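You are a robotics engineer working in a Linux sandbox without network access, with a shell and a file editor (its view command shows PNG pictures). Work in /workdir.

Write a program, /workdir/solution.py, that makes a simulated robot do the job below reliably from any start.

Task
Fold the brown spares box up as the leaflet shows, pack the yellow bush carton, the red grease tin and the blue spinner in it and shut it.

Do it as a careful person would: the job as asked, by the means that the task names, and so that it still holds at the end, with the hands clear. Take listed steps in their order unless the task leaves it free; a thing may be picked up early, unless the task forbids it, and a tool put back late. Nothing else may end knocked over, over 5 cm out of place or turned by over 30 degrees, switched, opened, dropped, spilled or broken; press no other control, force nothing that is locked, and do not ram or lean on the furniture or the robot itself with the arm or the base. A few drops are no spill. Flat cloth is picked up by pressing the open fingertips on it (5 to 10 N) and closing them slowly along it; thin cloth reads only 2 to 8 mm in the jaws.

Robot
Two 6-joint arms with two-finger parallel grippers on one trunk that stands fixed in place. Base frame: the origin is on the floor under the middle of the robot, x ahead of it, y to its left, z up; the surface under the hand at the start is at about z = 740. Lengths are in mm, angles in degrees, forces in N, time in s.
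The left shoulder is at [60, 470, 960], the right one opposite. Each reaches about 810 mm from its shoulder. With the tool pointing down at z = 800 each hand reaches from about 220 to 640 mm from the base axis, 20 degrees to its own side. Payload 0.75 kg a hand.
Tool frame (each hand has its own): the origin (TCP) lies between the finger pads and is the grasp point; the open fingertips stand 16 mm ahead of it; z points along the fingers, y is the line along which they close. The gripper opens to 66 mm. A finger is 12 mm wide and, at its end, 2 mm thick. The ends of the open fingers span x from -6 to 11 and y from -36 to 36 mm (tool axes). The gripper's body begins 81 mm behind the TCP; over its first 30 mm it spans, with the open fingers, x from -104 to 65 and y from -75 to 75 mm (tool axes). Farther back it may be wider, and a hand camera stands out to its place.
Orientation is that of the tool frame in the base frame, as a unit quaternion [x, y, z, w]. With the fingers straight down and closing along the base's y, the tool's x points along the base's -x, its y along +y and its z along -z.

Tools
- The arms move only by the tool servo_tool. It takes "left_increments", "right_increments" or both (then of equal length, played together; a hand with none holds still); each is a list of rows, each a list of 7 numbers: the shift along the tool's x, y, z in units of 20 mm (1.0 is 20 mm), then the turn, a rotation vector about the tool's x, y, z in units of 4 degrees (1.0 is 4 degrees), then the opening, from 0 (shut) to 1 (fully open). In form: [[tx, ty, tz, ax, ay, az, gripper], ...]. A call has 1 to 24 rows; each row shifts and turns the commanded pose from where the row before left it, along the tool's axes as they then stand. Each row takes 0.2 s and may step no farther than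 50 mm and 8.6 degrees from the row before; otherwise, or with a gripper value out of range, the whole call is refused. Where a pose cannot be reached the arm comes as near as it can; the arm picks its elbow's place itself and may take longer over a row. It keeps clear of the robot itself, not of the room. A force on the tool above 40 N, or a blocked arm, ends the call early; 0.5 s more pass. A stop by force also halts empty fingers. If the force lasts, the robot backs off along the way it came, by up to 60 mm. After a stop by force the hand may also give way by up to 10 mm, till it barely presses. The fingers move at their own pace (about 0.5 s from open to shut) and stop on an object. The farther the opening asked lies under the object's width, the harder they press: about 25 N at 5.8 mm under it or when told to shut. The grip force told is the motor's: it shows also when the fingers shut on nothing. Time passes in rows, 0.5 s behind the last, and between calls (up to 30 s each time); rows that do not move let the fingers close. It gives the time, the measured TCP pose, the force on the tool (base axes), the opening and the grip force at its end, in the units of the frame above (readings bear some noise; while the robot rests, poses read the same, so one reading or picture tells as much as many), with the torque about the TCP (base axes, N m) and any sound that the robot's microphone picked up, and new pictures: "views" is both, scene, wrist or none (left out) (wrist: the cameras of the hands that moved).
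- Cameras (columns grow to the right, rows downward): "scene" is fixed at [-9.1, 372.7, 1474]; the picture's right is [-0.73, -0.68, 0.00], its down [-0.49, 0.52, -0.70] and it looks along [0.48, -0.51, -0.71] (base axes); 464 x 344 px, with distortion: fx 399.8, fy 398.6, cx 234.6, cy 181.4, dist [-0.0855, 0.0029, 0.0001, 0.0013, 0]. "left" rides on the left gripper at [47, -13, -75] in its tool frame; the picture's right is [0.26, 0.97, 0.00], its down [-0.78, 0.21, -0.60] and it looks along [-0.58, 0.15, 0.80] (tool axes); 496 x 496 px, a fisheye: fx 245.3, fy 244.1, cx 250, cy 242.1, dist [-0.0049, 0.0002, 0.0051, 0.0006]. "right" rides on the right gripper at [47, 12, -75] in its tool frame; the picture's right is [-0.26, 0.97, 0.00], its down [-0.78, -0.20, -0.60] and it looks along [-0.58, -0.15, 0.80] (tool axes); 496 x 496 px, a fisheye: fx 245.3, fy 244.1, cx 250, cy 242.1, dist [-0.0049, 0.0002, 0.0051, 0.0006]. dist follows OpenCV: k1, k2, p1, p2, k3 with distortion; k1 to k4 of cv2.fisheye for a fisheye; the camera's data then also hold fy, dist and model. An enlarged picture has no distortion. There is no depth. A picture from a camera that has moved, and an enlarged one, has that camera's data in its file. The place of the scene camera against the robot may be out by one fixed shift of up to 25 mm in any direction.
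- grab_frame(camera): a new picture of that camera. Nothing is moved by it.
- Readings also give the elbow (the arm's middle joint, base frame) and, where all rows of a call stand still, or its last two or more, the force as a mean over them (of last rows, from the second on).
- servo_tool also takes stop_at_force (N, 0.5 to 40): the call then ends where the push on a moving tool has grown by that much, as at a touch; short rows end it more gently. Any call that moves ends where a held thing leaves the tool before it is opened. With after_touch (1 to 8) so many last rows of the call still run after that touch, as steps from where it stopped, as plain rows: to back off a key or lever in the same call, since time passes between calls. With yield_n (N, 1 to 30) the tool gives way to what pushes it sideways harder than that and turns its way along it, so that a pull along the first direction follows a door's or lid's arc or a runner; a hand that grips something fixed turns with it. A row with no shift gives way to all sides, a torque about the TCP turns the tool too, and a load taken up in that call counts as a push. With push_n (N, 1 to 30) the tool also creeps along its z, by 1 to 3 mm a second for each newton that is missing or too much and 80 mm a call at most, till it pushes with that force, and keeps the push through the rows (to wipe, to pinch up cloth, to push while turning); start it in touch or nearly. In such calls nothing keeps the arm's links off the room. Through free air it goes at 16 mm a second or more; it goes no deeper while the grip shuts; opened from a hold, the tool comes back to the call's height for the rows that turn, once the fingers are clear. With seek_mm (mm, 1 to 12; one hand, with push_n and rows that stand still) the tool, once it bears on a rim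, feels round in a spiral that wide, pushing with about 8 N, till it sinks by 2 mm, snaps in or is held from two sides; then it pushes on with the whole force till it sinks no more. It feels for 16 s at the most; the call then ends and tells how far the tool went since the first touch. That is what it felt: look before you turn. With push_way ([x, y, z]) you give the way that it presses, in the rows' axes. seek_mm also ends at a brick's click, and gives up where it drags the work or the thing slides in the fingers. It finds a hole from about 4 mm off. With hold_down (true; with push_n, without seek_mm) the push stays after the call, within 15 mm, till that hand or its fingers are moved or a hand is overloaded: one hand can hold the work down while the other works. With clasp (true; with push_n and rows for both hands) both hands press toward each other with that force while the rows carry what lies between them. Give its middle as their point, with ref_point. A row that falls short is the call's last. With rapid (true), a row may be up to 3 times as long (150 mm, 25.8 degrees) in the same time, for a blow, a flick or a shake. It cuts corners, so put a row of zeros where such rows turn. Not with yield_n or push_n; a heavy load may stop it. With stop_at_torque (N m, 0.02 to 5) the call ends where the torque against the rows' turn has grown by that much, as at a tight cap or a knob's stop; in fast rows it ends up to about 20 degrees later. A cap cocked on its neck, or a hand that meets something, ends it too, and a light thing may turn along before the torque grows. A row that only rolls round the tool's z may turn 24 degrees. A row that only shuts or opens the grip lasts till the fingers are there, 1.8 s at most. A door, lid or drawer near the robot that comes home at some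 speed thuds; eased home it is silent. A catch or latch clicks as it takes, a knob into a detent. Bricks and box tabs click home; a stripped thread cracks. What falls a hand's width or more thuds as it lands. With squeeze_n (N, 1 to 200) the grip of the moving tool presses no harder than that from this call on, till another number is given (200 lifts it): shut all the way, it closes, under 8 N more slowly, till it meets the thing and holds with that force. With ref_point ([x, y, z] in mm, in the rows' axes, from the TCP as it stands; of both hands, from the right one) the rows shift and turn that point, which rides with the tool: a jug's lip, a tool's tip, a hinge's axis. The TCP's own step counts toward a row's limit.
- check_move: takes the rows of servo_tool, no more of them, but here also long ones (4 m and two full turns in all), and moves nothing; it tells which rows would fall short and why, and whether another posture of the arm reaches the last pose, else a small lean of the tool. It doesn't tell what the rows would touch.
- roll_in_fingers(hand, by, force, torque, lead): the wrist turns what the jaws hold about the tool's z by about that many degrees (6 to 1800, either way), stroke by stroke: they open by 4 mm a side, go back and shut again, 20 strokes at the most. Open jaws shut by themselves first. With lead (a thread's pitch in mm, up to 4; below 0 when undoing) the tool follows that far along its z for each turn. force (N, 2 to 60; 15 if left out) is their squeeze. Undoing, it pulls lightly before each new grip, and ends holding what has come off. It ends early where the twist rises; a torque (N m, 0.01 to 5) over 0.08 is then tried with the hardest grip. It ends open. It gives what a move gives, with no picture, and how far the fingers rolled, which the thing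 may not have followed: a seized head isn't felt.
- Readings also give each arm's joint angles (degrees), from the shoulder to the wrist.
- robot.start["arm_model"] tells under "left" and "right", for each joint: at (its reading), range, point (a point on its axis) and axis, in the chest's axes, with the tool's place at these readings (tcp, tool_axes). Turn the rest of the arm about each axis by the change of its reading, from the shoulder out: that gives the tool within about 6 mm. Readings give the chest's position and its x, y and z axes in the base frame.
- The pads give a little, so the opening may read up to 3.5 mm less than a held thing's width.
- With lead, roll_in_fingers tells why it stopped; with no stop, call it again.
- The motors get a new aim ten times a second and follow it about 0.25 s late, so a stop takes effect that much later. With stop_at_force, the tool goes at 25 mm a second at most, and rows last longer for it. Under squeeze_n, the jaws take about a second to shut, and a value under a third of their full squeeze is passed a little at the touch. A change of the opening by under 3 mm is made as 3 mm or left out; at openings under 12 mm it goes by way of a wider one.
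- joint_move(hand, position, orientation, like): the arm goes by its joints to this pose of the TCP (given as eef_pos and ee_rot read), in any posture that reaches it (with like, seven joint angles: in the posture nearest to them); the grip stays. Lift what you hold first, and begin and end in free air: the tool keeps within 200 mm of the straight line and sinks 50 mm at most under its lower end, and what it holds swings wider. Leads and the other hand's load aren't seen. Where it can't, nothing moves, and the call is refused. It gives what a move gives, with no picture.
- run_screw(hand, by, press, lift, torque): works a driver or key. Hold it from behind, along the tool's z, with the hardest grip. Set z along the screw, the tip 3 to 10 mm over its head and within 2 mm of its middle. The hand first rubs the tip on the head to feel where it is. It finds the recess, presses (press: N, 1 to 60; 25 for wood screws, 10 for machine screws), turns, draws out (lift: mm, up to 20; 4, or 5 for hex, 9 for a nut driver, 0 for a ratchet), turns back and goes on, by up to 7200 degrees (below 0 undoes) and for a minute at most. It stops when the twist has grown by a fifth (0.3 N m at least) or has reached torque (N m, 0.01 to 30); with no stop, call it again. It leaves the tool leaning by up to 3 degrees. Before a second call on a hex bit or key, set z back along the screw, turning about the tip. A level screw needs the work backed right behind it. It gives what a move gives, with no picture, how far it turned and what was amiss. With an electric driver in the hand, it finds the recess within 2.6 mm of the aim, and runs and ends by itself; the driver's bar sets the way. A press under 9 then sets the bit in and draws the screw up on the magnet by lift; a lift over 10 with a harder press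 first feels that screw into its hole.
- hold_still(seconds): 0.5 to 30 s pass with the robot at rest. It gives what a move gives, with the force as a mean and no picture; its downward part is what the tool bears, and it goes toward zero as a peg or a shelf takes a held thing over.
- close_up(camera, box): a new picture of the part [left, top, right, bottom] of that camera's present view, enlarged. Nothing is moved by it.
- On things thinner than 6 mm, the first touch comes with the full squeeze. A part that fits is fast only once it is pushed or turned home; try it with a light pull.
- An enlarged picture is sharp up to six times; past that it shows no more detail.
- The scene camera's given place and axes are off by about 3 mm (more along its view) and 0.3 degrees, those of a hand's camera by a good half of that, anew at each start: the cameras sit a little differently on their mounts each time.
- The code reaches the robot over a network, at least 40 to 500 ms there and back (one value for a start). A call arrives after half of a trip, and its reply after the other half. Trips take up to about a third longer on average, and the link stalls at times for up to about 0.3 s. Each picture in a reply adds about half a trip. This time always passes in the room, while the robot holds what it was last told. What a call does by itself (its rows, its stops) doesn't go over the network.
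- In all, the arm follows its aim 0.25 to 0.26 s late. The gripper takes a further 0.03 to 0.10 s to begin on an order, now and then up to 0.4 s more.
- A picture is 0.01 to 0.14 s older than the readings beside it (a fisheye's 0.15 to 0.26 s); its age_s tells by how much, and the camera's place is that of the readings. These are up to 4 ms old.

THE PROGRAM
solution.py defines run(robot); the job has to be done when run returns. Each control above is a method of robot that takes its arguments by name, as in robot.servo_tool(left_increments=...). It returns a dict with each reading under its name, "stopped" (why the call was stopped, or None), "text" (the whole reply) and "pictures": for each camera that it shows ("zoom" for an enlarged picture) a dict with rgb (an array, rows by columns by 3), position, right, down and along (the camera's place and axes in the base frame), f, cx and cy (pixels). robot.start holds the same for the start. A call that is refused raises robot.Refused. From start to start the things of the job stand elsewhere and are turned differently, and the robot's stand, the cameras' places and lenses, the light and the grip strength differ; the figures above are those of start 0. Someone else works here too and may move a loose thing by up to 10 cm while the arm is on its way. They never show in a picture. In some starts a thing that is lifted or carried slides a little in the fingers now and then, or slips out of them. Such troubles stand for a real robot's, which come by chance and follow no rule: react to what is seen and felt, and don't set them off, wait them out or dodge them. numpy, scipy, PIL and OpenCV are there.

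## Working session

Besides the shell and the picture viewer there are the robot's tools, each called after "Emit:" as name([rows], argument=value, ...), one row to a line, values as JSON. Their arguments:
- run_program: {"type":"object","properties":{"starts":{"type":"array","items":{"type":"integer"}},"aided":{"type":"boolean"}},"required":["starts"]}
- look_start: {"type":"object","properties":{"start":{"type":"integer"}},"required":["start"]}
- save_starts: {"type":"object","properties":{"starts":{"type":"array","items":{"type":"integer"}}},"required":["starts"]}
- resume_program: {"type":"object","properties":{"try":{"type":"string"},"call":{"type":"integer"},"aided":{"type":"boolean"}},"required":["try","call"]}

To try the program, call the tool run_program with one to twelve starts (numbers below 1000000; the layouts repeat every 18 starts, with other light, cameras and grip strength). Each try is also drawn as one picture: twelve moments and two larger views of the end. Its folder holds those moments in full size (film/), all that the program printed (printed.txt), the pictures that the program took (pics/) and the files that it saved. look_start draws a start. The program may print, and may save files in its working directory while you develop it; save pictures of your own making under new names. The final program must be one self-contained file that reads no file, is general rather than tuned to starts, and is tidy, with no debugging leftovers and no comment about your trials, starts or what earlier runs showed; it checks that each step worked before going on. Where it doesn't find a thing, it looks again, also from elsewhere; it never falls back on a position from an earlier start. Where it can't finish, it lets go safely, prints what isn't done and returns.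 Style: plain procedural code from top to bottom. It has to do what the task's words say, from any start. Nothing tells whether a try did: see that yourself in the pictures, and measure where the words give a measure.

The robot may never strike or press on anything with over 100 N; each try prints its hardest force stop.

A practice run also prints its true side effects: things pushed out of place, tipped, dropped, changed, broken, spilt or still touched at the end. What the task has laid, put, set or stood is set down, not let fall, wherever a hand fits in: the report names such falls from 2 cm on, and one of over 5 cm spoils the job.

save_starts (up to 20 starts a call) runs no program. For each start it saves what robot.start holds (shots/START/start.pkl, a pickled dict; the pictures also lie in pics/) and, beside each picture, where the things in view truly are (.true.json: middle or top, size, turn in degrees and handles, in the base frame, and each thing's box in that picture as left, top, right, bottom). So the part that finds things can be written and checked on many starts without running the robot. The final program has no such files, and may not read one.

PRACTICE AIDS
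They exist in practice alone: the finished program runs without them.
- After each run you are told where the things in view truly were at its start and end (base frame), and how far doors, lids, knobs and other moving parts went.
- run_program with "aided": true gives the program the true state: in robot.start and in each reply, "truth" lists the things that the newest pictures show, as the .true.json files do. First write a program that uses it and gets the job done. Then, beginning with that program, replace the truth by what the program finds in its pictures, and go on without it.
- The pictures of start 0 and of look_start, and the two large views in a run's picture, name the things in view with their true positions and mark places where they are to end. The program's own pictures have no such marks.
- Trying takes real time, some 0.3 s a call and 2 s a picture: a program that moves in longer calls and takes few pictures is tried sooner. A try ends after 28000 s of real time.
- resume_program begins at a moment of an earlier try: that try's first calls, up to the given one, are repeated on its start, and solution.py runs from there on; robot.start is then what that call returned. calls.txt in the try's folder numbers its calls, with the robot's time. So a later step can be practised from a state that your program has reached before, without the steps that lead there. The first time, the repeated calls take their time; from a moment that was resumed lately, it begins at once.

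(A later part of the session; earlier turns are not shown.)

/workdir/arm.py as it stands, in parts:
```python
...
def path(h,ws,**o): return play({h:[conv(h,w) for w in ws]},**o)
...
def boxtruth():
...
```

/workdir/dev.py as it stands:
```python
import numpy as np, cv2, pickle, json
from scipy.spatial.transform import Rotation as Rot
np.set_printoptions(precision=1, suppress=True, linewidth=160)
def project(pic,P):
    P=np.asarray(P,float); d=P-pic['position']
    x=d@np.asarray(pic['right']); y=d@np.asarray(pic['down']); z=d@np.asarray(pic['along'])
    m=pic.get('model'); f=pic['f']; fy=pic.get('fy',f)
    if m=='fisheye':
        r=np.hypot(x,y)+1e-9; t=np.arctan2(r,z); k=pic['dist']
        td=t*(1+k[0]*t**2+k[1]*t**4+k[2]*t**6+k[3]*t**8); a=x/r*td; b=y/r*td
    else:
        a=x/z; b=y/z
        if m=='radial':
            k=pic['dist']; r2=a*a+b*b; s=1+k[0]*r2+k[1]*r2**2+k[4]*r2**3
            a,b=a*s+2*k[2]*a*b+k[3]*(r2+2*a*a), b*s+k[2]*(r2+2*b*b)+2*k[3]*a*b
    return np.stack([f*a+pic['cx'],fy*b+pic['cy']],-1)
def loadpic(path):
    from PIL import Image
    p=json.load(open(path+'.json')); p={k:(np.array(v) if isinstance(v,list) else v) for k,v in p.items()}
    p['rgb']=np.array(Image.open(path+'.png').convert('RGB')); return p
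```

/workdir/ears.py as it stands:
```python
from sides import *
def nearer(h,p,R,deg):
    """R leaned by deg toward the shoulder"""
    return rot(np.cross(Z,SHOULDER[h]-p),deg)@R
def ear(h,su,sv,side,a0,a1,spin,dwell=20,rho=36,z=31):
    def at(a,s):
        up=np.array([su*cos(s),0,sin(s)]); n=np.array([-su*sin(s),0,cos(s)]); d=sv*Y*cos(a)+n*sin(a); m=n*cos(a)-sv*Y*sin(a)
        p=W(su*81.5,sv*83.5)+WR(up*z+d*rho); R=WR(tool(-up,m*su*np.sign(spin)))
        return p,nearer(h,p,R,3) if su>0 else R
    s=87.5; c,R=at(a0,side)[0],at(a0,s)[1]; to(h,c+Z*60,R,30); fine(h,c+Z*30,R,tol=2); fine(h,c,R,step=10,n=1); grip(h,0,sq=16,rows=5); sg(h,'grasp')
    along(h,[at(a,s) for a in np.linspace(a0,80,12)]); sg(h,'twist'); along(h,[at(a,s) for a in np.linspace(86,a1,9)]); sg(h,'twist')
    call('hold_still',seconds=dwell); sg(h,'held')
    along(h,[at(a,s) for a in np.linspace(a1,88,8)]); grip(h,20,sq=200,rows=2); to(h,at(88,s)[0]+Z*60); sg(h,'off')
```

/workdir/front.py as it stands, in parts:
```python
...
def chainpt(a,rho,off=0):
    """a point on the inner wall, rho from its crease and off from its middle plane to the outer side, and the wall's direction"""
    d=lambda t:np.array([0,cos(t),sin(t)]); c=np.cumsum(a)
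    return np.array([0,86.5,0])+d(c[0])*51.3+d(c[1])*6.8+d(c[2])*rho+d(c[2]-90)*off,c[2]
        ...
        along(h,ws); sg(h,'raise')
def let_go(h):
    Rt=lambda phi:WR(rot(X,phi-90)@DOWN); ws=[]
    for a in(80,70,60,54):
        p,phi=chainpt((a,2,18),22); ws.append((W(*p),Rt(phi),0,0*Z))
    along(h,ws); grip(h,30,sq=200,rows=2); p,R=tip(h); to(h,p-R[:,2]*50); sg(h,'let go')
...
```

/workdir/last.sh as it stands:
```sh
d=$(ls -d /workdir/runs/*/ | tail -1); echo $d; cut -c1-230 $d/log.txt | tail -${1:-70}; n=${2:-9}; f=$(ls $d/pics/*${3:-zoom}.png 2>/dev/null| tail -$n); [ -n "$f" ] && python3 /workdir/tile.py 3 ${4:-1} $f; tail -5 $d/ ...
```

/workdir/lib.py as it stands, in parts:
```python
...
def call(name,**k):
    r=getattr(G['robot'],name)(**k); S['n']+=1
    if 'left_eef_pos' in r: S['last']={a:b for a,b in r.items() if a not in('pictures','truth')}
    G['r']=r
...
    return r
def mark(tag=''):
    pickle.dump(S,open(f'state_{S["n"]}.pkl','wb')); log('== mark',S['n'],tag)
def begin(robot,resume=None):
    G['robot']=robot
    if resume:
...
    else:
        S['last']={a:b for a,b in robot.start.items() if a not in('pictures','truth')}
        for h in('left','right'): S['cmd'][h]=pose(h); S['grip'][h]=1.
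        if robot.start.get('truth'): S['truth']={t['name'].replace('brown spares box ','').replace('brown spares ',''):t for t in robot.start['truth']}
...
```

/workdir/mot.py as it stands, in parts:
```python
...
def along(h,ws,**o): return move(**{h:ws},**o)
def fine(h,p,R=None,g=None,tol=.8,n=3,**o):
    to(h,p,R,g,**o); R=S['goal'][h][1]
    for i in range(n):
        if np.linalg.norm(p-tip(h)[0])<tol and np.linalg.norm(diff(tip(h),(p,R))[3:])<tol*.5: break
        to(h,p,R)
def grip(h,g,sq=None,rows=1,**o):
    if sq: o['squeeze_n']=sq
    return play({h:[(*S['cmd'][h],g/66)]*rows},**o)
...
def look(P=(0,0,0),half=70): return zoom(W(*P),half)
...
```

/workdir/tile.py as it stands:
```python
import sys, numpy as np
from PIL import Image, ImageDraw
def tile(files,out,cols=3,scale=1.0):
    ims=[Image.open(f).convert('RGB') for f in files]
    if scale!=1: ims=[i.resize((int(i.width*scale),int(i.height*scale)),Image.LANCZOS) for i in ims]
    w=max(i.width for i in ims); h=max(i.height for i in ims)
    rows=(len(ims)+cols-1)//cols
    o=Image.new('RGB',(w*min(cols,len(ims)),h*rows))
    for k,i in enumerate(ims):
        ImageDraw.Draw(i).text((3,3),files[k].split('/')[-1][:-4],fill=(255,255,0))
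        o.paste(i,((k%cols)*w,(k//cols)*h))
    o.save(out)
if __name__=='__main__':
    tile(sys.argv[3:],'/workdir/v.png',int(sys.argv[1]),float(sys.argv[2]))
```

```bash
cd /workdir; python3 - <<'E'
s=open('front.py').read()
a=s.index("def let_go")
s=s[:a]+'''def bend_top(h):
    R=WR(DOWN); grip(h,12,sq=200,rows=2); fine(h,W(0,83,53),R,12,F=0*Z,step=10); to(h,W(0,86,53),R,0,rest=4); sg(h,'deep')
    call('hold_still',seconds=10)
    def at(a,t): p,phi=chainpt((a,t,0),-5); return W(*p),WR(rot(X,phi-90)@DOWN),0
    for A in(((80,10),(70,20),(60,30)),((50,45),(42,60)),((36,72),(30,82))):
        along(h,[at(*a) for a in A]); sg(h,'bend')
    call('hold_still',seconds=20)
    along(h,[at(38,65),at(45,48)]); grip(h,24,rows=2); p,R=tip(h); to(h,p-R[:,2]*70); sg(h,'let go')
def roll(h,a0):
    R=WR(DOWN)
    def at(a,rho,back=None,off=2.5):
        p,phi=chainpt(a,rho,off); p=p+Y*(1 if phi<200 else 0); g=min(56,back-p[1]) if back else 56
        return W(*(p+Y*g/2)),R,g,WR(rot(X,phi)@Z*2.5*np.array([0,phi<200,1]))
    c=at(a0,26,off=18)[0]; to(h,c+Z*40,R,56); to(h,c,R); sg(h,'behind')
    along(h,[at(np.array(a0)+(np.array([91,60,15])-a0)*t,26) for t in np.linspace(0,1,8)]); sg(h,'up')
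    along(h,[at((91,t,i),26,95) for t,i in((70,16),(80,18),(88,22))]); sg(h,'over'); look((0,60,30),40)
    for A in(((35,28),(45,30)),((55,32),(65,34)),((75,36),(82,37))):
        along(h,[at((90,90,i),r,88.5) for i,r in A],squeeze_n=25); sg(h,'down')
    look((0,60,30),40)
    to(h,W(0,83.1,13),R,0,0*Z,rest=4); sg(h,'pinch')
    grip(h,30,sq=200,rows=3); sg(h,'open'); to(h,W(0,83,110)); sg(h,'off')
'''
open('front.py','w').write(s)
E
cat > solution.py <<'E'
import sys; sys.path.insert(0,'/workdir')
from front import *
@guarded
def run(robot):
    begin(robot,('050_start11',253)); bend_top('left'); boxtruth(); mark()
    roll('left',(now('fw'),now('top'),now('in'))); look((0,60,30),40); mark()
E
```

```text
(no output)
```

Emit:
resume_program(try="050_start11", call=253, aided=true)

```text
start 11: the program ran to its end; ended at 685 s after 27 calls; force stops 0; side effects: spares box is still touched; picture: runs/052_start11/film.png
truly, at the start (base frame, mm): brown spares box middle [402.0, -103.0, 749.0], turned -180.0 degrees; yellow bush carton middle [435.0, 186.0, 758.0], turned -17.0 degrees; brown spares box inside top [402.0, -105.0, 751.0], turned -180.0 degrees; red grease tin middle [329.0, 254.0, 755.0], turned -84.0 degrees; blue spinner middle [360.0, 171.0, 758.0], turned -111.0 degrees; brown spares box right side middle [295.0, -103.0, 749.0], turned to -0.0 degrees (shut 90.0, open 0.0); black work board middle [402.0, -150.0, 744.0], turned -90.0 degrees; brown spares box right front ear middle [295.0, 9.0, 749.0], turned to -0.0 degrees (shut 90.0, open 0.0); brown spares box front wall middle [402.0, 9.0, 749.0], turned to -0.0 degrees (shut 90.0, open 0.0); brown spares box right back ear middle [295.0, -215.0, 749.0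], turned to 0.0 degrees (shut 90.0, open 0.0); brown spares box back wall middle [402.0, -216.0, 749.0], turned to -0.0 degrees (shut 90.0, open 0.0); brown spares box wall top middle [402.0, 38.0, 749.0], turned to 0.0 degrees (shut 90.0, open 0.0); brown spares box left side middle [509.0, -103.0, 749.0], turned to -0.0 degrees (shut 90.0, open 0.0); brown spares box inner wall middle [402.0, 66.0, 749.0], turned to 0.0 degrees (shut 90.0, open 0.0); brown spares box left front ear middle [509.0, 9.0, 749.0], turned to -0.0 degrees (shut 90.0, open 0.0); purple plug middle [493.0, 341.0, 746.0], turned 90.0 degrees
truly, at the end (base frame, mm): brown spares box middle [390.0, -14.0, 749.0], turned 176.0 degrees; yellow bush carton middle [296.0, 446.0, 750.0], turned -90.0 degrees; brown spares box inside top [390.0, -16.0, 751.0], turned 176.0 degrees; red grease tin middle [299.0, 371.0, 750.0], turned -81.0 degrees; blue spinner middle [298.0, 288.0, 750.0], turned -110.0 degrees; brown spares box inner wall middle [398.0, 83.0, 810.0], turned to 68.5 degrees (shut 90.0, open 0.0); brown spares box back wall middle [382.0, -126.0, 749.0], turned to 0.0 degrees (shut 90.0, open 0.0); brown spares box wall top middle [399.0, 104.0, 793.0], turned to 26.2 degrees (shut 90.0, open 0.0); brown spares box left side middle [475.0, -21.0, 775.0], turned to 82.2 degrees (shut 90.0, open 0.0); brown spares box right side middle [308.0, -8.0, 775.0], turned to 87.2 degrees (shut 90.0, open 0.0); black work board middle [403.0, -151.0, 744.0], turned -90.0 degrees; brown spares box left back ear middle [467.0, -132.0, 775.0], turned to -0.7 degrees (shut 90.0, open 0.0); brown spares box front wall middle [398.0, 88.0, 770.0], turned to 52.4 degrees (shut 90.0, open 0.0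); brown spares box left front ear middle [453.0, 67.0, 779.0], turned to 85.0 degrees (shut 90.0, open 0.0); brown spares box right front ear middle [343.0, 75.0, 776.0], turned to 85.3 degrees (shut 90.0, open 0.0); brown spares box right back ear middle [293.0, -118.0, 775.0], turned to -12.0 degrees (shut 90.0, open 0.0)
truly, parts that move: brown spares box right side turns from 90 (shut) to 0 (open) degrees: -0 at the start, -0 to 87.6 on the way, 87.2 at the end; brown spares box right front ear turns from 90 (shut) to 0 (open) degrees: -0 at the start, -0 to 100.7 on the way, 85.3 at the end; brown spares box front wall turns from 90 (shut) to 0 (open) degrees: -0 at the start, -0 to 91.1 on the way, 52.4 at the end; brown spares box right back ear turns from 90 (shut) to 0 (open) degrees: 0 at the start, -12 to 0 on the way, -12 at the end; brown spares box back wall turns from 90 (shut) to 0 (open) degrees: -0 at the start, -0 to -0 on the way, 0 at the end; brown spares box wall top turns from 90 (shut) to 0 (open) degrees: 0 at the start, 0 to 55.8 on the way, 26.2 at the end; brown spares box left side turns from 90 (shut) to 0 (open) degrees: -0 at the start, -0 to 87.6 on the way, 82.2 at the end; brown spares box inner wall turns from 90 (shut) to 0 (open) degrees: 0 at the start, 0 to 122.7 on the way, 68.5 at the end
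```

```bash
cd /workdir; ./last.sh 60
```

```text
/workdir/runs/052_start11/
259 deep l [ 2.6 85.1 57.8] err [ 2.6 -0.9  4.8] [-0.5 -0.3  0.3] F [ 5. -3. 18.] g 3.4 5.8 | box[-0. -0.  0.] y-4 t0 fw=91 in=5 eFF=96 sF=81 eNB=-12 eNF=101 sN=85
261 bend l [  2.7 113.3  51. ] err [2.7 1.2 4.8] [-0.2 -0.3  0.2] F [10. -9.  1.] g 2.9 4.6 | box[-0. -0.  0.] y-4 t0 fw=62 in=21 eFF=85 sF=81 eNB=-12 eNF=85 sN=85 top=6
262 bend l [  2.6 127.5  40.9] err [2.6 3.3 4.8] [ 0.1 -0.4  0.4] F [-10.  12.   7.] g 4.0 8.1 | box[-0. -0.  0.] y-4 t0 fw=44 in=39 eFF=85 sF=81 eNB=-12 eNF=85 sN=85 top=13
263 bend l [  2.9 134.6  30.9] err [2.9 4.3 3.6] [0.3 0.  0.3] F [-10.  13.   8.] g 2.4 25.7 | box[-0. -0.  0.] y-4 t0 fw=29 in=56 eFF=85 sF=81 eNB=-12 eNF=85 sN=85 top=28
267 let go l [  2.4 120.6 110. ] err [-0.7 -2.4 -1.1] [-0.   0.3 -0.2] F [ 2. -2. -7.] g 24.1 0.0 | box[-0. -0.  0.] y-4 t0 fw=43 in=32 eFF=85 sF=81 eNB=-12 eNF=85 sN=85 top=14
== mark 267 
269 behind l [ -1.9 175.6  65.8] err [-1.9  0.3 -0.5] [ 0.   0.3 -0.5] F [ 1. -1.  3.] g 56.3 0.1 | box[-0.  0.  0.] y-4 t0 fw=43 in=32 eFF=85 sF=81 eNB=-12 eNF=85 sN=85 top=14
270 up l [ 0.7 85.5 62.4] err [ 0.7  1.5 -0.9] [ 0.4  0.2 -0.1] F [-10.  14.   3.] g 55.9 0.0 | box[-0.  0.  0.] y-4 t0 fw=91 in=53 eFF=94 sF=81 eNB=-12 eNF=97 sN=84 top=28
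271 over l [ 2.4 74.4 48.5] err [2.4 0.  4.1] [-0.  -0.1 -0. ] F [-2.  4. 12.] g 40.1 0.0 | box[-0.  0.  0.] y-4 t0 fw=91 in=81 eFF=93 sF=81 eNB=-12 eNF=97 sN=84 top=28
273 down l [ 2.4 71.7 39.4] err [ 2.4 -0.9  7.5] [-0.4 -0.3  0.3] F [ 1. -0. 15.] g 32.2 0.5 | box[-0.  0.  0.] y-4 t0 fw=91 in=97 eFF=92 sF=83 eNB=-12 eNF=93 sN=84 top=28
274 down l [ 2.8 73.2 33.9] err [ 2.8 -2.6 12.4] [-0.6 -0.5 -0.3] F [ 1. -2. 20.] g 28.3 14.9 | box[-0.  0.  0.] y-4 t0 fw=91 in=107 eFF=92 sF=84 eNB=-12 eNF=92 sN=84 top=29
275 down l [ 2.7 76.6 31.5] err [ 2.7 -3.7 16.4] [-1.  -0.8 -0. ] F [ 2. -2. 18.] g 22.6 19.8 | box[-0.  0.  0.] y-4 t0 fw=89 in=114 eFF=90 sF=85 eNB=-12 eNF=90 sN=85 top=34
277 pinch l [ 3.4 83.1 25.5] err [ 3.4 -0.  12.5] [-0.6 -0.8 -0.4] F [-1.  1. 19.] g 8.2 25.0 | box[-0.  0.  0.] y-4 t0 fw=91 in=123 eFF=90 sF=88 eNB=-12 eNF=90 sN=88 top=56
278 open l [ 0.4 83.6 14.6] err [0.4 0.5 1.6] [-0.2 -0.3 -0.5] F [ 1. -2.  7.] g 30.4 1.3 | box[-0.  0.  0.] y-4 t0 fw=90 in=117 eFF=90 sF=88 eNB=-12 eNF=90 sN=88 top=48
279 off l [  0.3  82.1 110.9] err [ 0.3 -0.9  0.9] [0.1 0.  0.3] F [ 2. -1. -7.] g 30.1 0.0 | box[-0.  0.  0.] y-4 t0 fw=52 in=68 eFF=85 sF=82 eNB=-12 eNF=85 sN=87 top=26
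== mark 280 
```

```bash
cd /workdir && ls && cat lib.py arm.py mot.py
```

```text
__pycache__
arm.py
cal.py
dev.py
ears.py
fitb.py
fitk.py
fitk2.py
fold.py
fr.py
fr2.py
fr3.py
fr4.py
fr5.py
front.py
kin.py
last.sh
lib.py
m0.png
m1.png
model.py
mont.py
mot.py
pics
rect.png
rect.py
reg.py
runs
shots
sides.py
solution.py
stage.py
start0
t1.py
tile.py
top.py
tr.py
v.png
import numpy as np, cv2, pickle, json, os
from scipy.spatial.transform import Rotation as Rot
from dev import project
np.set_printoptions(precision=1, suppress=True, linewidth=200)
S={'cmd':{}, 'grip':{}, 'last':None, 'n':0}
G={}
def log(*a):
    with open('log.txt','a') as f: print(*a,file=f)
def unit(v): v=np.asarray(v,float); return v/np.linalg.norm(v)
def rot(axis,deg): return Rot.from_rotvec(unit(axis)*np.radians(deg)).as_matrix()
X,Y,Z=np.eye(3)
DOWN=np.diag([-1.,1,-1])
def tool(z,y):
    z=unit(z); y=unit(y-z*np.dot(y,z)); return np.column_stack([np.cross(y,z),y,z])
def pose(h,r=None):
    r=r or S['last']; return np.array(r[h+'_eef_pos'],float),Rot.from_quat(r[h+'_ee_rot']).as_matrix()
def force(h): return np.array(S['last'].get(h+'_mean force',S['last'][h+'_ft_force']))
def call(name,**k):
    r=getattr(G['robot'],name)(**k); S['n']+=1
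    if 'left_eef_pos' in r: S['last']={a:b for a,b in r.items() if a not in('pictures','truth')}
    G['r']=r
    if r.get('truth'): S['truth']={t['name'].replace('brown spares box ','').replace('brown spares ',''):t for t in r['truth']}; S.setdefault('seen',{}).update(S['truth'])
    return r
def mark(tag=''):
    pickle.dump(S,open(f'state_{S["n"]}.pkl','wb')); log('== mark',S['n'],tag)
def begin(robot,resume=None):
    G['robot']=robot
    if resume:
        S.update(pickle.load(open(f'/workdir/runs/{resume[0]}/state_{resume[1]}.pkl','rb'))); S.setdefault('seen',dict(S['truth']))
    else:
        S['last']={a:b for a,b in robot.start.items() if a not in('pictures','truth')}
        for h in('left','right'): S['cmd'][h]=pose(h); S['grip'][h]=1.
        if robot.start.get('truth'): S['truth']={t['name'].replace('brown spares box ','').replace('brown spares ',''):t for t in robot.start['truth']}
def interp(a,b,t):
    return a[0]+(b[0]-a[0])*t, a[1]@Rot.from_rotvec(Rot.from_matrix(a[1].T@b[1]).as_rotvec()*t).as_matrix()
def play(paths,step=40,turn=8,**opt):
    """paths: {hand:[(p,R,grip),...]} of equal length, in commanded coordinates"""
    hands=list(paths); cur={h:(*S['cmd'][h],S['grip'][h]) for h in hands}; rows={h:[] for h in hands}; ps={h:[] for h in hands}
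    for k in range(len(paths[hands[0]])):
        n=1
        for h in hands:
            a,b=cur[h],paths[h][k]
            n=max(n,int(np.ceil(np.linalg.norm(b[0]-a[0])/step-1e-6)),int(np.ceil(np.degrees(Rot.from_matrix(a[1].T@b[1]).magnitude())/turn-1e-6)))
        for h in hands:
            a,b=cur[h],paths[h][k]; prev=a; g=a[2] if len(b)<3 or b[2] is None else b[2]
            for i in range(1,n+1):
                p,R=interp(a,b,i/n)
                rows[h].append([float(x) for x in np.r_[prev[1].T@(p-prev[0])/20,np.degrees(Rot.from_matrix(prev[1].T@R).as_rotvec())/4,a[2]+(g-a[2])*i/n]])
                prev=(p,R); ps[h].append((p,R))
            cur[h]=(b[0],b[1],g)
    N=len(rows[hands[0]]); views=opt.pop('views',None)
    for i in range(0,N,24):
        o=dict(opt)
        if views and i+24>=N: o['views']=views
        r=call('servo_tool',**{h+'_increments':rows[h][i:i+24] for h in hands},**o)
        for h in hands:
            j=min(i+24,N)-1; S['cmd'][h]=ps[h][j]; S['grip'][h]=rows[h][j][6]
        with open('trace.pkl','ab') as f: pickle.dump((S['n'],{h:ps[h][i:i+24] for h in hands},dict(S['cmd']),S['last']),f)
        t=r['text'].split('\n'); ex=[l for l in t if not l.startswith(('left_','right_','time','chest','left joints','right joints','stops so far'))]
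        if ex: log('   >>',S['n'],' | '.join(ex)[:400])
        if G.get('strict',1) and (r['stopped'] and 'left the tool' not in r['text'] and 'stop_at_force' not in o or 'out of reach' in r['text']): raise RuntimeError('fault')
        if r['stopped']:
            for h in hands: S['cmd'][h]=pose(h)
            return r
    return r
def go(h,p,R=None,g=None,**opt):
    return play({h:[(np.array(p,float),S['cmd'][h][1] if R is None else R,g)]},**opt)
def show(h,tag=''):
    p,R=pose(h); c=S['cmd'][h]
    log(S['n'],tag,h,'p',p,'cmd-p',c[0]-p,'drot',np.degrees(Rot.from_matrix(c[1]@R.T).as_rotvec()),'F',force(h),'gap',S['last'][h+'_finger_gap'],S['last'][h+'_gripper_force'])
def grab(c):
    r=call('grab_frame',camera=c); return r['pictures'][c]
def zoom(P,half=60,cam='scene'):
    if 'scene' not in S: S['scene']={k:v for k,v in grab('scene').items() if k!='rgb'}
    p=project(S['scene'],P); p=np.clip(p,[half,half*.75],[464-half,344-half*.75])
    return call('close_up',camera='scene',box=[int(p[0]-half),int(p[1]-half*.75),int(p[0]+half),int(p[1]+half*.75)])['pictures']['zoom']
def angles():
    T=S.get('truth',{}); b=T.get('box')
    return (f"box {b['centre']} yaw {b['yaw']} tilt {b['tilt']} " if b else '')+' '.join(f"{k.replace('right','N').replace('left','F').replace(' ','_')}={t['now']:.0f}" for k,t in T.items() if 'now' in t)

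def wz(h,box=(130,110,370,290)): return call('close_up',camera=h,box=list(box))['pictures']['zoom']

def guarded(f):
    def run(robot):
        try: f(robot)
        except Exception as e:
            import traceback; t=traceback.extract_tb(e.__traceback__); log('EXC',repr(e),[f'{x.name}:{x.lineno}' for x in t][1:])
    return run
from lib import *
import cal, model
SHOULDER={'left':np.array([60,470,960.]),'right':np.array([60,-470,960.])}
TIP=np.array([3.5,0,16.])
def chain(h,p,R):
    """joint points and axes for a TCP pose, wrist pitched down"""
    s=SHOULDER[h]; z=R[:,2]; w=p-200*z; d=w-s; rad=unit([d[0],d[1],0]); side=np.cross(Z,rad)
    L=min(np.linalg.norm(d),605.); a=np.arccos((306**2+L*L-300**2)/(2*306*L)); e=s+306*(rot(side,-np.degrees(a))@unit(d))
    f=unit(w-e); b=unit(np.cross(f,z))
    return np.array([s,s,e,w,w,w]),np.array([Z,side,side,f,b,z])
def basis(h,p,R):
    pts,axs=chain(h,p,R)
    return np.vstack([np.cross(axs,p-pts).T*np.pi/180,axs.T])
def true_of(h,p,R):
    c=S.get('cal',{}).get(h)
    if c is None: return p,R
    x=basis(h,p,R)@c[:6]; return p+x[:3]+c[12:15]+R@S.get('mountk',0*c[6:9]).__mul__(c[6:9]),Rot.from_rotvec(np.radians(x[3:])).as_matrix()@R
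def read_of(h,p,R):
    a,B=p,R
    for i in range(4):
        q,Q=true_of(h,a,B); a=a+p-q; B=R@Q.T@B
    return a,B
def tip(h):
    p,R=true_of(h,*pose(h)); return p+R@TIP,R
def cmdtip(h):
    p,R=true_of(h,*S['cmd'][h]); return p+R@TIP,R
def conv(h,w):
    p,R=read_of(h,np.asarray(w[0],float)-w[1]@TIP,w[1]); return (p,R,w[2] if len(w)>2 else None)
def path(h,ws,**o): return play({h:[conv(h,w) for w in ws]},**o)
def both(wl,wr,**o): return play({'left':[conv('left',w) for w in wl],'right':[conv('right',w) for w in wr]},**o)
def mv(h,p,R=None,g=None,**o): return path(h,[(p,cmdtip(h)[1] if R is None else R,g)],**o)
def rel(h,d,g=None,**o): c=cmdtip(h); return mv(h,c[0]+d,c[1],g,**o)
def settle(h,p,R=None,g=None,tol=1.,n=5,**o):
    R=cmdtip(h)[1] if R is None else R
    mv(h,p,R,g,**o)
    for i in range(n):
        e=p-tip(h)[0]
        if np.linalg.norm(e)<tol: break
        rel(h,e*.9)
def joints(h,p,R):
    pts,axs=chain(h,p,R); s,e,w=pts[0],pts[2],pts[3]; side,f,b,z=axs[2:]
    sg=lambda a,c,n: np.degrees(np.arctan2(np.cross(a,c)@n,a@c))
    return np.array([np.linalg.norm(w-s),sg(side,b,f),sg(f,z,b),sg(b,R[:,1],z)])
def calibrate():
    Rb,tb=cal.boxpose(S['truth']); S['box']=(Rb,tb); S['cal']={}; got={}
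    go('left',[230,330,1000],DOWN)
    for h,sg in(('right',1),('left',-1)):
        A=[];b=[]; d=None
        for off,tilt,ax,spin in [((-30,-20,170),0,X,0),((0,0,120),30,X,90),((0,0,110),50,X,0),((-40,0,130),30,-Y,45),((-30,-50,110),25,Y,45)]:
            R=rot(ax*([sg,1,1]),tilt)@rot(Z,spin*sg)@DOWN
            if h=='left': R=rot(X,-15)@R
            p=tb+np.array(off)*[1,sg,1]+([0,70,0] if h=='left' else 0)
            play({h:[(p,R,1),(p,R,1),(p,R,1)]}); pic=grab(h); p,R=pose(h)
            M=np.hstack([basis(h,p,R),np.block([[R,0*R],[0*R,R*.15]]),np.eye(6)[:,:3]*.5]); x0=np.zeros(6) if d is None else M@d
            rg=np.random.default_rng(0); x,a,n,m=max((cal.fit(pic,p,Rb,tb,x0=x0+rg.normal(size=6)*[3,3,3,2.5,2.5,3]*(k>0)) for k in range(6)),key=lambda r:r[1]); W=np.array([1,1,1,3,3,3])
            if a<.85*n: log('bad fit',a,n); continue
            A.append(M*W[:,None]); b.append(x*W)
            AA=np.vstack(A); bb=np.concatenate(b); d=np.linalg.solve(AA.T@AA+np.eye(15)*.05,AA.T@bb); e=AA@d-bb
        d[12:]*=.5
        got[h]=d; log(h,d,'rms',np.sqrt((e**2).mean()))
        go(h,[330,-250,980] if sg>0 else [200,300,1000],DOWN)
    S['cal']=got
def W(u,v,z=0): return S['box'][1]+S['box'][0]@np.array([u,v,z],float)
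def B(p): return S['box'][0].T@(p-S['box'][1])
def WR(R): return S['box'][0]@R
def st(h,tag=''):
    p,R=tip(h); c=cmdtip(h)[0]
    log(S['n'],tag,h[0],'tip',B(p),'cmd-',S['box'][0].T@(c-p),'F',force(h).round(),'gap',S['last'][h+'_finger_gap'],S['last'][h+'_gripper_force'],'|',brief())
SHORT={'right side':'sN','left side':'sF','right front ear':'eNF','left front ear':'eFF','right back ear':'eNB','left back ear':'eFB','front wall':'fw','wall top':'top','inner wall':'in','back wall':'bk','lid':'lid','right lid wing':'wN','left lid wing':'wF','lid flap':'tk'}
def brief():
    T=S.get('truth',{}); b=T.get('box'); s=''
    if b: s=f"box{B(np.array(b['centre'])+[0,0,.5]).round()} y{(b['yaw']%360)-180:.0f} t{b['tilt']} "
    return s+' '.join(f"{SHORT.get(k,k)}={t['now']:.0f}" for k,t in sorted(T.items()) if 'now' in t and abs(t['now'])>=1)

def arc(h,piv,ax,degs,g=None,**o):
    c=cmdtip(h); off=c[0]-tip(h)[0]; t=tip(h)[0]
    return path(h,[(piv+rot(ax,a)@(t-piv)+off,rot(ax,a)@c[1],g) for a in degs],**o)
def wait(h,s,tag=''):
    call('hold_still',seconds=s); st(h,f'wait{s}'+tag)
def now(n): return S['seen'][{v:k for k,v in SHORT.items()}[n]]['now']
def boxtruth():
    T=S['truth']; b=T['box']; yaw=None
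    try:
        A=[];Bv=[]
        for k,uv in(('right side',(-81.5,0)),('left side',(81.5,0)),('front wall',(0,86.5)),('back wall',(0,-86.5))):
            if k in T: A.append(complex(*uv)); Bv.append(complex(*T[k]['pivot'][:2]))
        A.append(0); Bv.append(complex(*b['centre'][:2])); A=np.array(A); Bv=np.array(Bv)
        ys=[np.angle(complex(*T[k]['axis'][:2])/z) for k,z in(('right side',1j),('left side',-1j),('front wall',1),('back wall',-1)) if k in T]
        z=np.exp(1j*np.mean(ys+[np.radians(b['yaw']%360-180)])); t=(Bv-z*A).mean()
        S['box']=(rot(Z,np.degrees(np.angle(z))),np.array([t.real,t.imag,749.5]))
    except Exception as e: log('boxtruth',e)
from arm import *
BAND=np.array([.1,.55,.42,.25,.25,.25])
STIFF=np.array([75,280,215,78,37,10.4])
def six(F): return np.r_[F,0,0,0][:6]
def at(r,F): return np.r_[F,np.cross(r,F)]
def diff(a,b): return np.r_[a[0]-b[0],np.degrees(Rot.from_matrix(a[1]@b[1].T).as_rotvec())]
def shifted(a,x): return a[0]+x[:3],Rot.from_rotvec(np.radians(x[3:])).as_matrix()@a[1]
def tojoints(h,a,x):
    J=basis(h,*a); Wt=np.array([1,1,1,4,4,4])[:,None]; J=J*Wt
    return np.linalg.solve(J.T@J+np.eye(6)*.05,J.T@(x*Wt[:,0]))
def loadlead(h,a,F):
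    pts,axs=chain(h,*a); t=a[0]+a[1]@TIP
    return np.degrees((np.cross(axs,(t-pts)/1000)@F[:3]+axs@six(F)[3:]/1000)/STIFF)
def friction(h,a):
    pts,axs=chain(h,*a); m=np.array([pts[0]+pts[2],pts[2]+pts[3],pts[3]+a[0]])/2000*[[1],[1],[1]]; w=np.array([1,1,1.2])
    g1=w@(np.cross(m-pts[1]/1000,Z)@axs[1]); g2=w[1:]@(np.cross(m[1:]-pts[2]/1000,Z)@axs[2])
    return np.array([.12,.16+.67*abs(g1),.2+.52*abs(g2),.18,.22,.19]),np.array([0,1.08*g1-.13,.58*g2,0,0,0])
def move(step=30,turn=6.5,rest=1,**kw):
    """left=/right= lists of (tip, R, gap mm); load {hand: force that the tip is to exert}"""
    paths={h:kw.pop(h) for h in('left','right') if h in kw}; S.setdefault('load',{'left':np.zeros(3),'right':np.zeros(3)})
    cur={h:(*tip(h),S['grip'][h]*66,six(S['load'][h])) for h in paths}; dense={h:[] for h in paths}
    for k in range(max(len(p) for p in paths.values())):
        goal={}
        for h in paths:
            w=list(paths[h][min(k,len(paths[h])-1)])+[None]*3; goal[h]=tuple(cur[h][i] if w[i] is None else six(w[i]) if i==3 else w[i] for i in range(4))
        n=max(1,*[int(np.ceil(max(np.linalg.norm(diff(goal[h],cur[h])[:3])/step,np.linalg.norm(diff(goal[h],cur[h])[3:])/turn)-1e-6)) for h in paths])
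        for h in paths:
            dense[h]+=[(*interp(cur[h],goal[h],i/n),cur[h][2]+(goal[h][2]-cur[h][2])*i/n,cur[h][3]+(goal[h][3]-cur[h][3])*i/n) for i in range(1,n+1)]; cur[h]=goal[h]
    out={}; clearance(dense)
    for h in paths:
        prev=pose(h); F0=S['load'][h]; S['load'][h]=cur[h][3]
        BAND,sag=friction(h,prev); lead=np.clip(tojoints(h,prev,diff(S['cmd'][h],prev))-loadlead(h,prev,F0)-sag,-BAND-.7,BAND+.7); out[h]=[]
        for t,R,g,F in dense[h]:
            a=read_of(h,t-R@TIP,R); dq=tojoints(h,a,diff(a,prev)); prev=a; BAND,sag=friction(h,a); BAND=BAND*np.interp(-F[2],[6,12],[1,0])
            lead=np.where(dq>0,np.maximum(lead,np.minimum(lead+8*dq,BAND)),np.minimum(lead,np.maximum(lead+8*dq,-BAND)))
            lead+=(np.clip(lead,-BAND,BAND)-lead)*(np.minimum(abs(dq),1) if F[2]>-6 else 1)
            out[h].append((*shifted(a,basis(h,*a)@(lead+sag+loadlead(h,a,F))),g/66))
        out[h]+=[out[h][-1]]*rest
    S.setdefault('goal',{}).update(cur)
    return play(out,step=49,turn=8.5,**kw)
def unwind(h,a,b):
    """the pose half way from a to b that keeps the wrist roll within its range"""
    ja,jb=[joints(h,p-R@TIP,R)[3] for p,R in(a,b)]
    p,R=interp((a[0],a[1]@rot(Z,-ja)),(b[0],b[1]@rot(Z,-jb)),.5)
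    return p,R@rot(Z,(ja+jb)/2)
def to(h,p=None,R=None,g=None,F=None,**o):
    ws=[(p,R,g,None if F is None else np.array(F,float))]; a=tip(h)
    if R is not None and np.linalg.norm(diff(a,(a[0],R))[3:])>70: ws.insert(0,unwind(h,a,(a[0] if p is None else p,R)))
    return move(**{h:ws},**o)
def along(h,ws,**o): return move(**{h:ws},**o)
def fine(h,p,R=None,g=None,tol=.8,n=3,**o):
    to(h,p,R,g,**o); R=S['goal'][h][1]
    for i in range(n):
        if np.linalg.norm(p-tip(h)[0])<tol and np.linalg.norm(diff(tip(h),(p,R))[3:])<tol*.5: break
        to(h,p,R)
def grip(h,g,sq=None,rows=1,**o):
    if sq: o['squeeze_n']=sq
    return play({h:[(*S['cmd'][h],g/66)]*rows},**o)
def gap(h): return S['last'][h+'_finger_gap']
def sg(h,tag=''):
    p,R=tip(h); g=S['goal'][h]; e=diff((p,R),g)
    log(S['n'],tag,h[0],B(p),'err',S['box'][0].T@e[:3],e[3:],'F',force(h).round(),'g',gap(h),S['last'][h+'_gripper_force'],'|',brief())

def home():
    for h,p in(('left',[330,250,1000]),('right',[330,-250,1000])):
        call('joint_move',hand=h,position=p,orientation=[0,1,0,0]); S['cmd'][h]=(np.array(p,float),DOWN)
def look(P=(0,0,0),half=70): return zoom(W(*P),half)
def turn(h,piv,ax,deg,g=None,per=6,**o):
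    p,R=tip(h); n=int(np.ceil(abs(deg)/per))
    return along(h,[(piv+rot(ax,a)@(p-piv),rot(ax,a)@R,None) for a in np.linspace(0,deg,n+1)[1:]],**o)

def hold(h,u,v,R,F=18,z=1.5):
    c=W(u,v,z+abs(R[2,0])*5); to(h,c+Z*70,R,0); fine(h,c+Z*6,R,tol=1.5); to(h,c,R,step=3,F=-5*Z); to(h,F=-F*Z,rest=2); sg(h,'hold')
def _grid(x,y,z,s=12): return np.array(np.meshgrid(*[np.linspace(a,b,int((b-a)/s)+2) for a,b in(x,y,z)])).reshape(3,-1).T
BODY=np.vstack([_grid((-30,30),(-75,75),(-125,-81)),_grid((-112,0),(-25,25),(-150,-84)),_grid((30,65),(-35,35),(-130,-70)),_grid((-35,35),(-35,35),(-230,-125))])
def cloud(t,R,g):
    f=[[x*np.interp(b,[0,62,97],[5,31,31])+3.5*(b<10),s*(g/2+y),16-b] for b in range(0,97,6) for x in(-1,0,1) for s in(-1,1) for y in(b*.087,min(2+b*.45,26))]
    return t-R@TIP+np.vstack([f,BODY])@R.T
def clearance(dense):
    from scipy.spatial import cKDTree
    n=len(next(iter(dense.values()))); m=1e9; lo=1e9; plat=1e9
    for i in range(n):
        c={h:cloud(*(dense[h][i][:3] if h in dense else(*tip(h),gap(h)))) for h in('left','right')}
        m=min(m,cKDTree(c['left']).query(c['right'])[0].min())
        for h in dense:
            b=c[h][-len(BODY):]; lo=min(lo,b[:,2].min()-748); plat=min(plat,np.r_[999,b[b[:,2]<840,0]].min())
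    if (m<15 or lo<12 or plat<195) and not G.get('quiet'): log(f'   !! hands {m:.0f} low {lo:.0f} platform-x {plat:.0f}')
```

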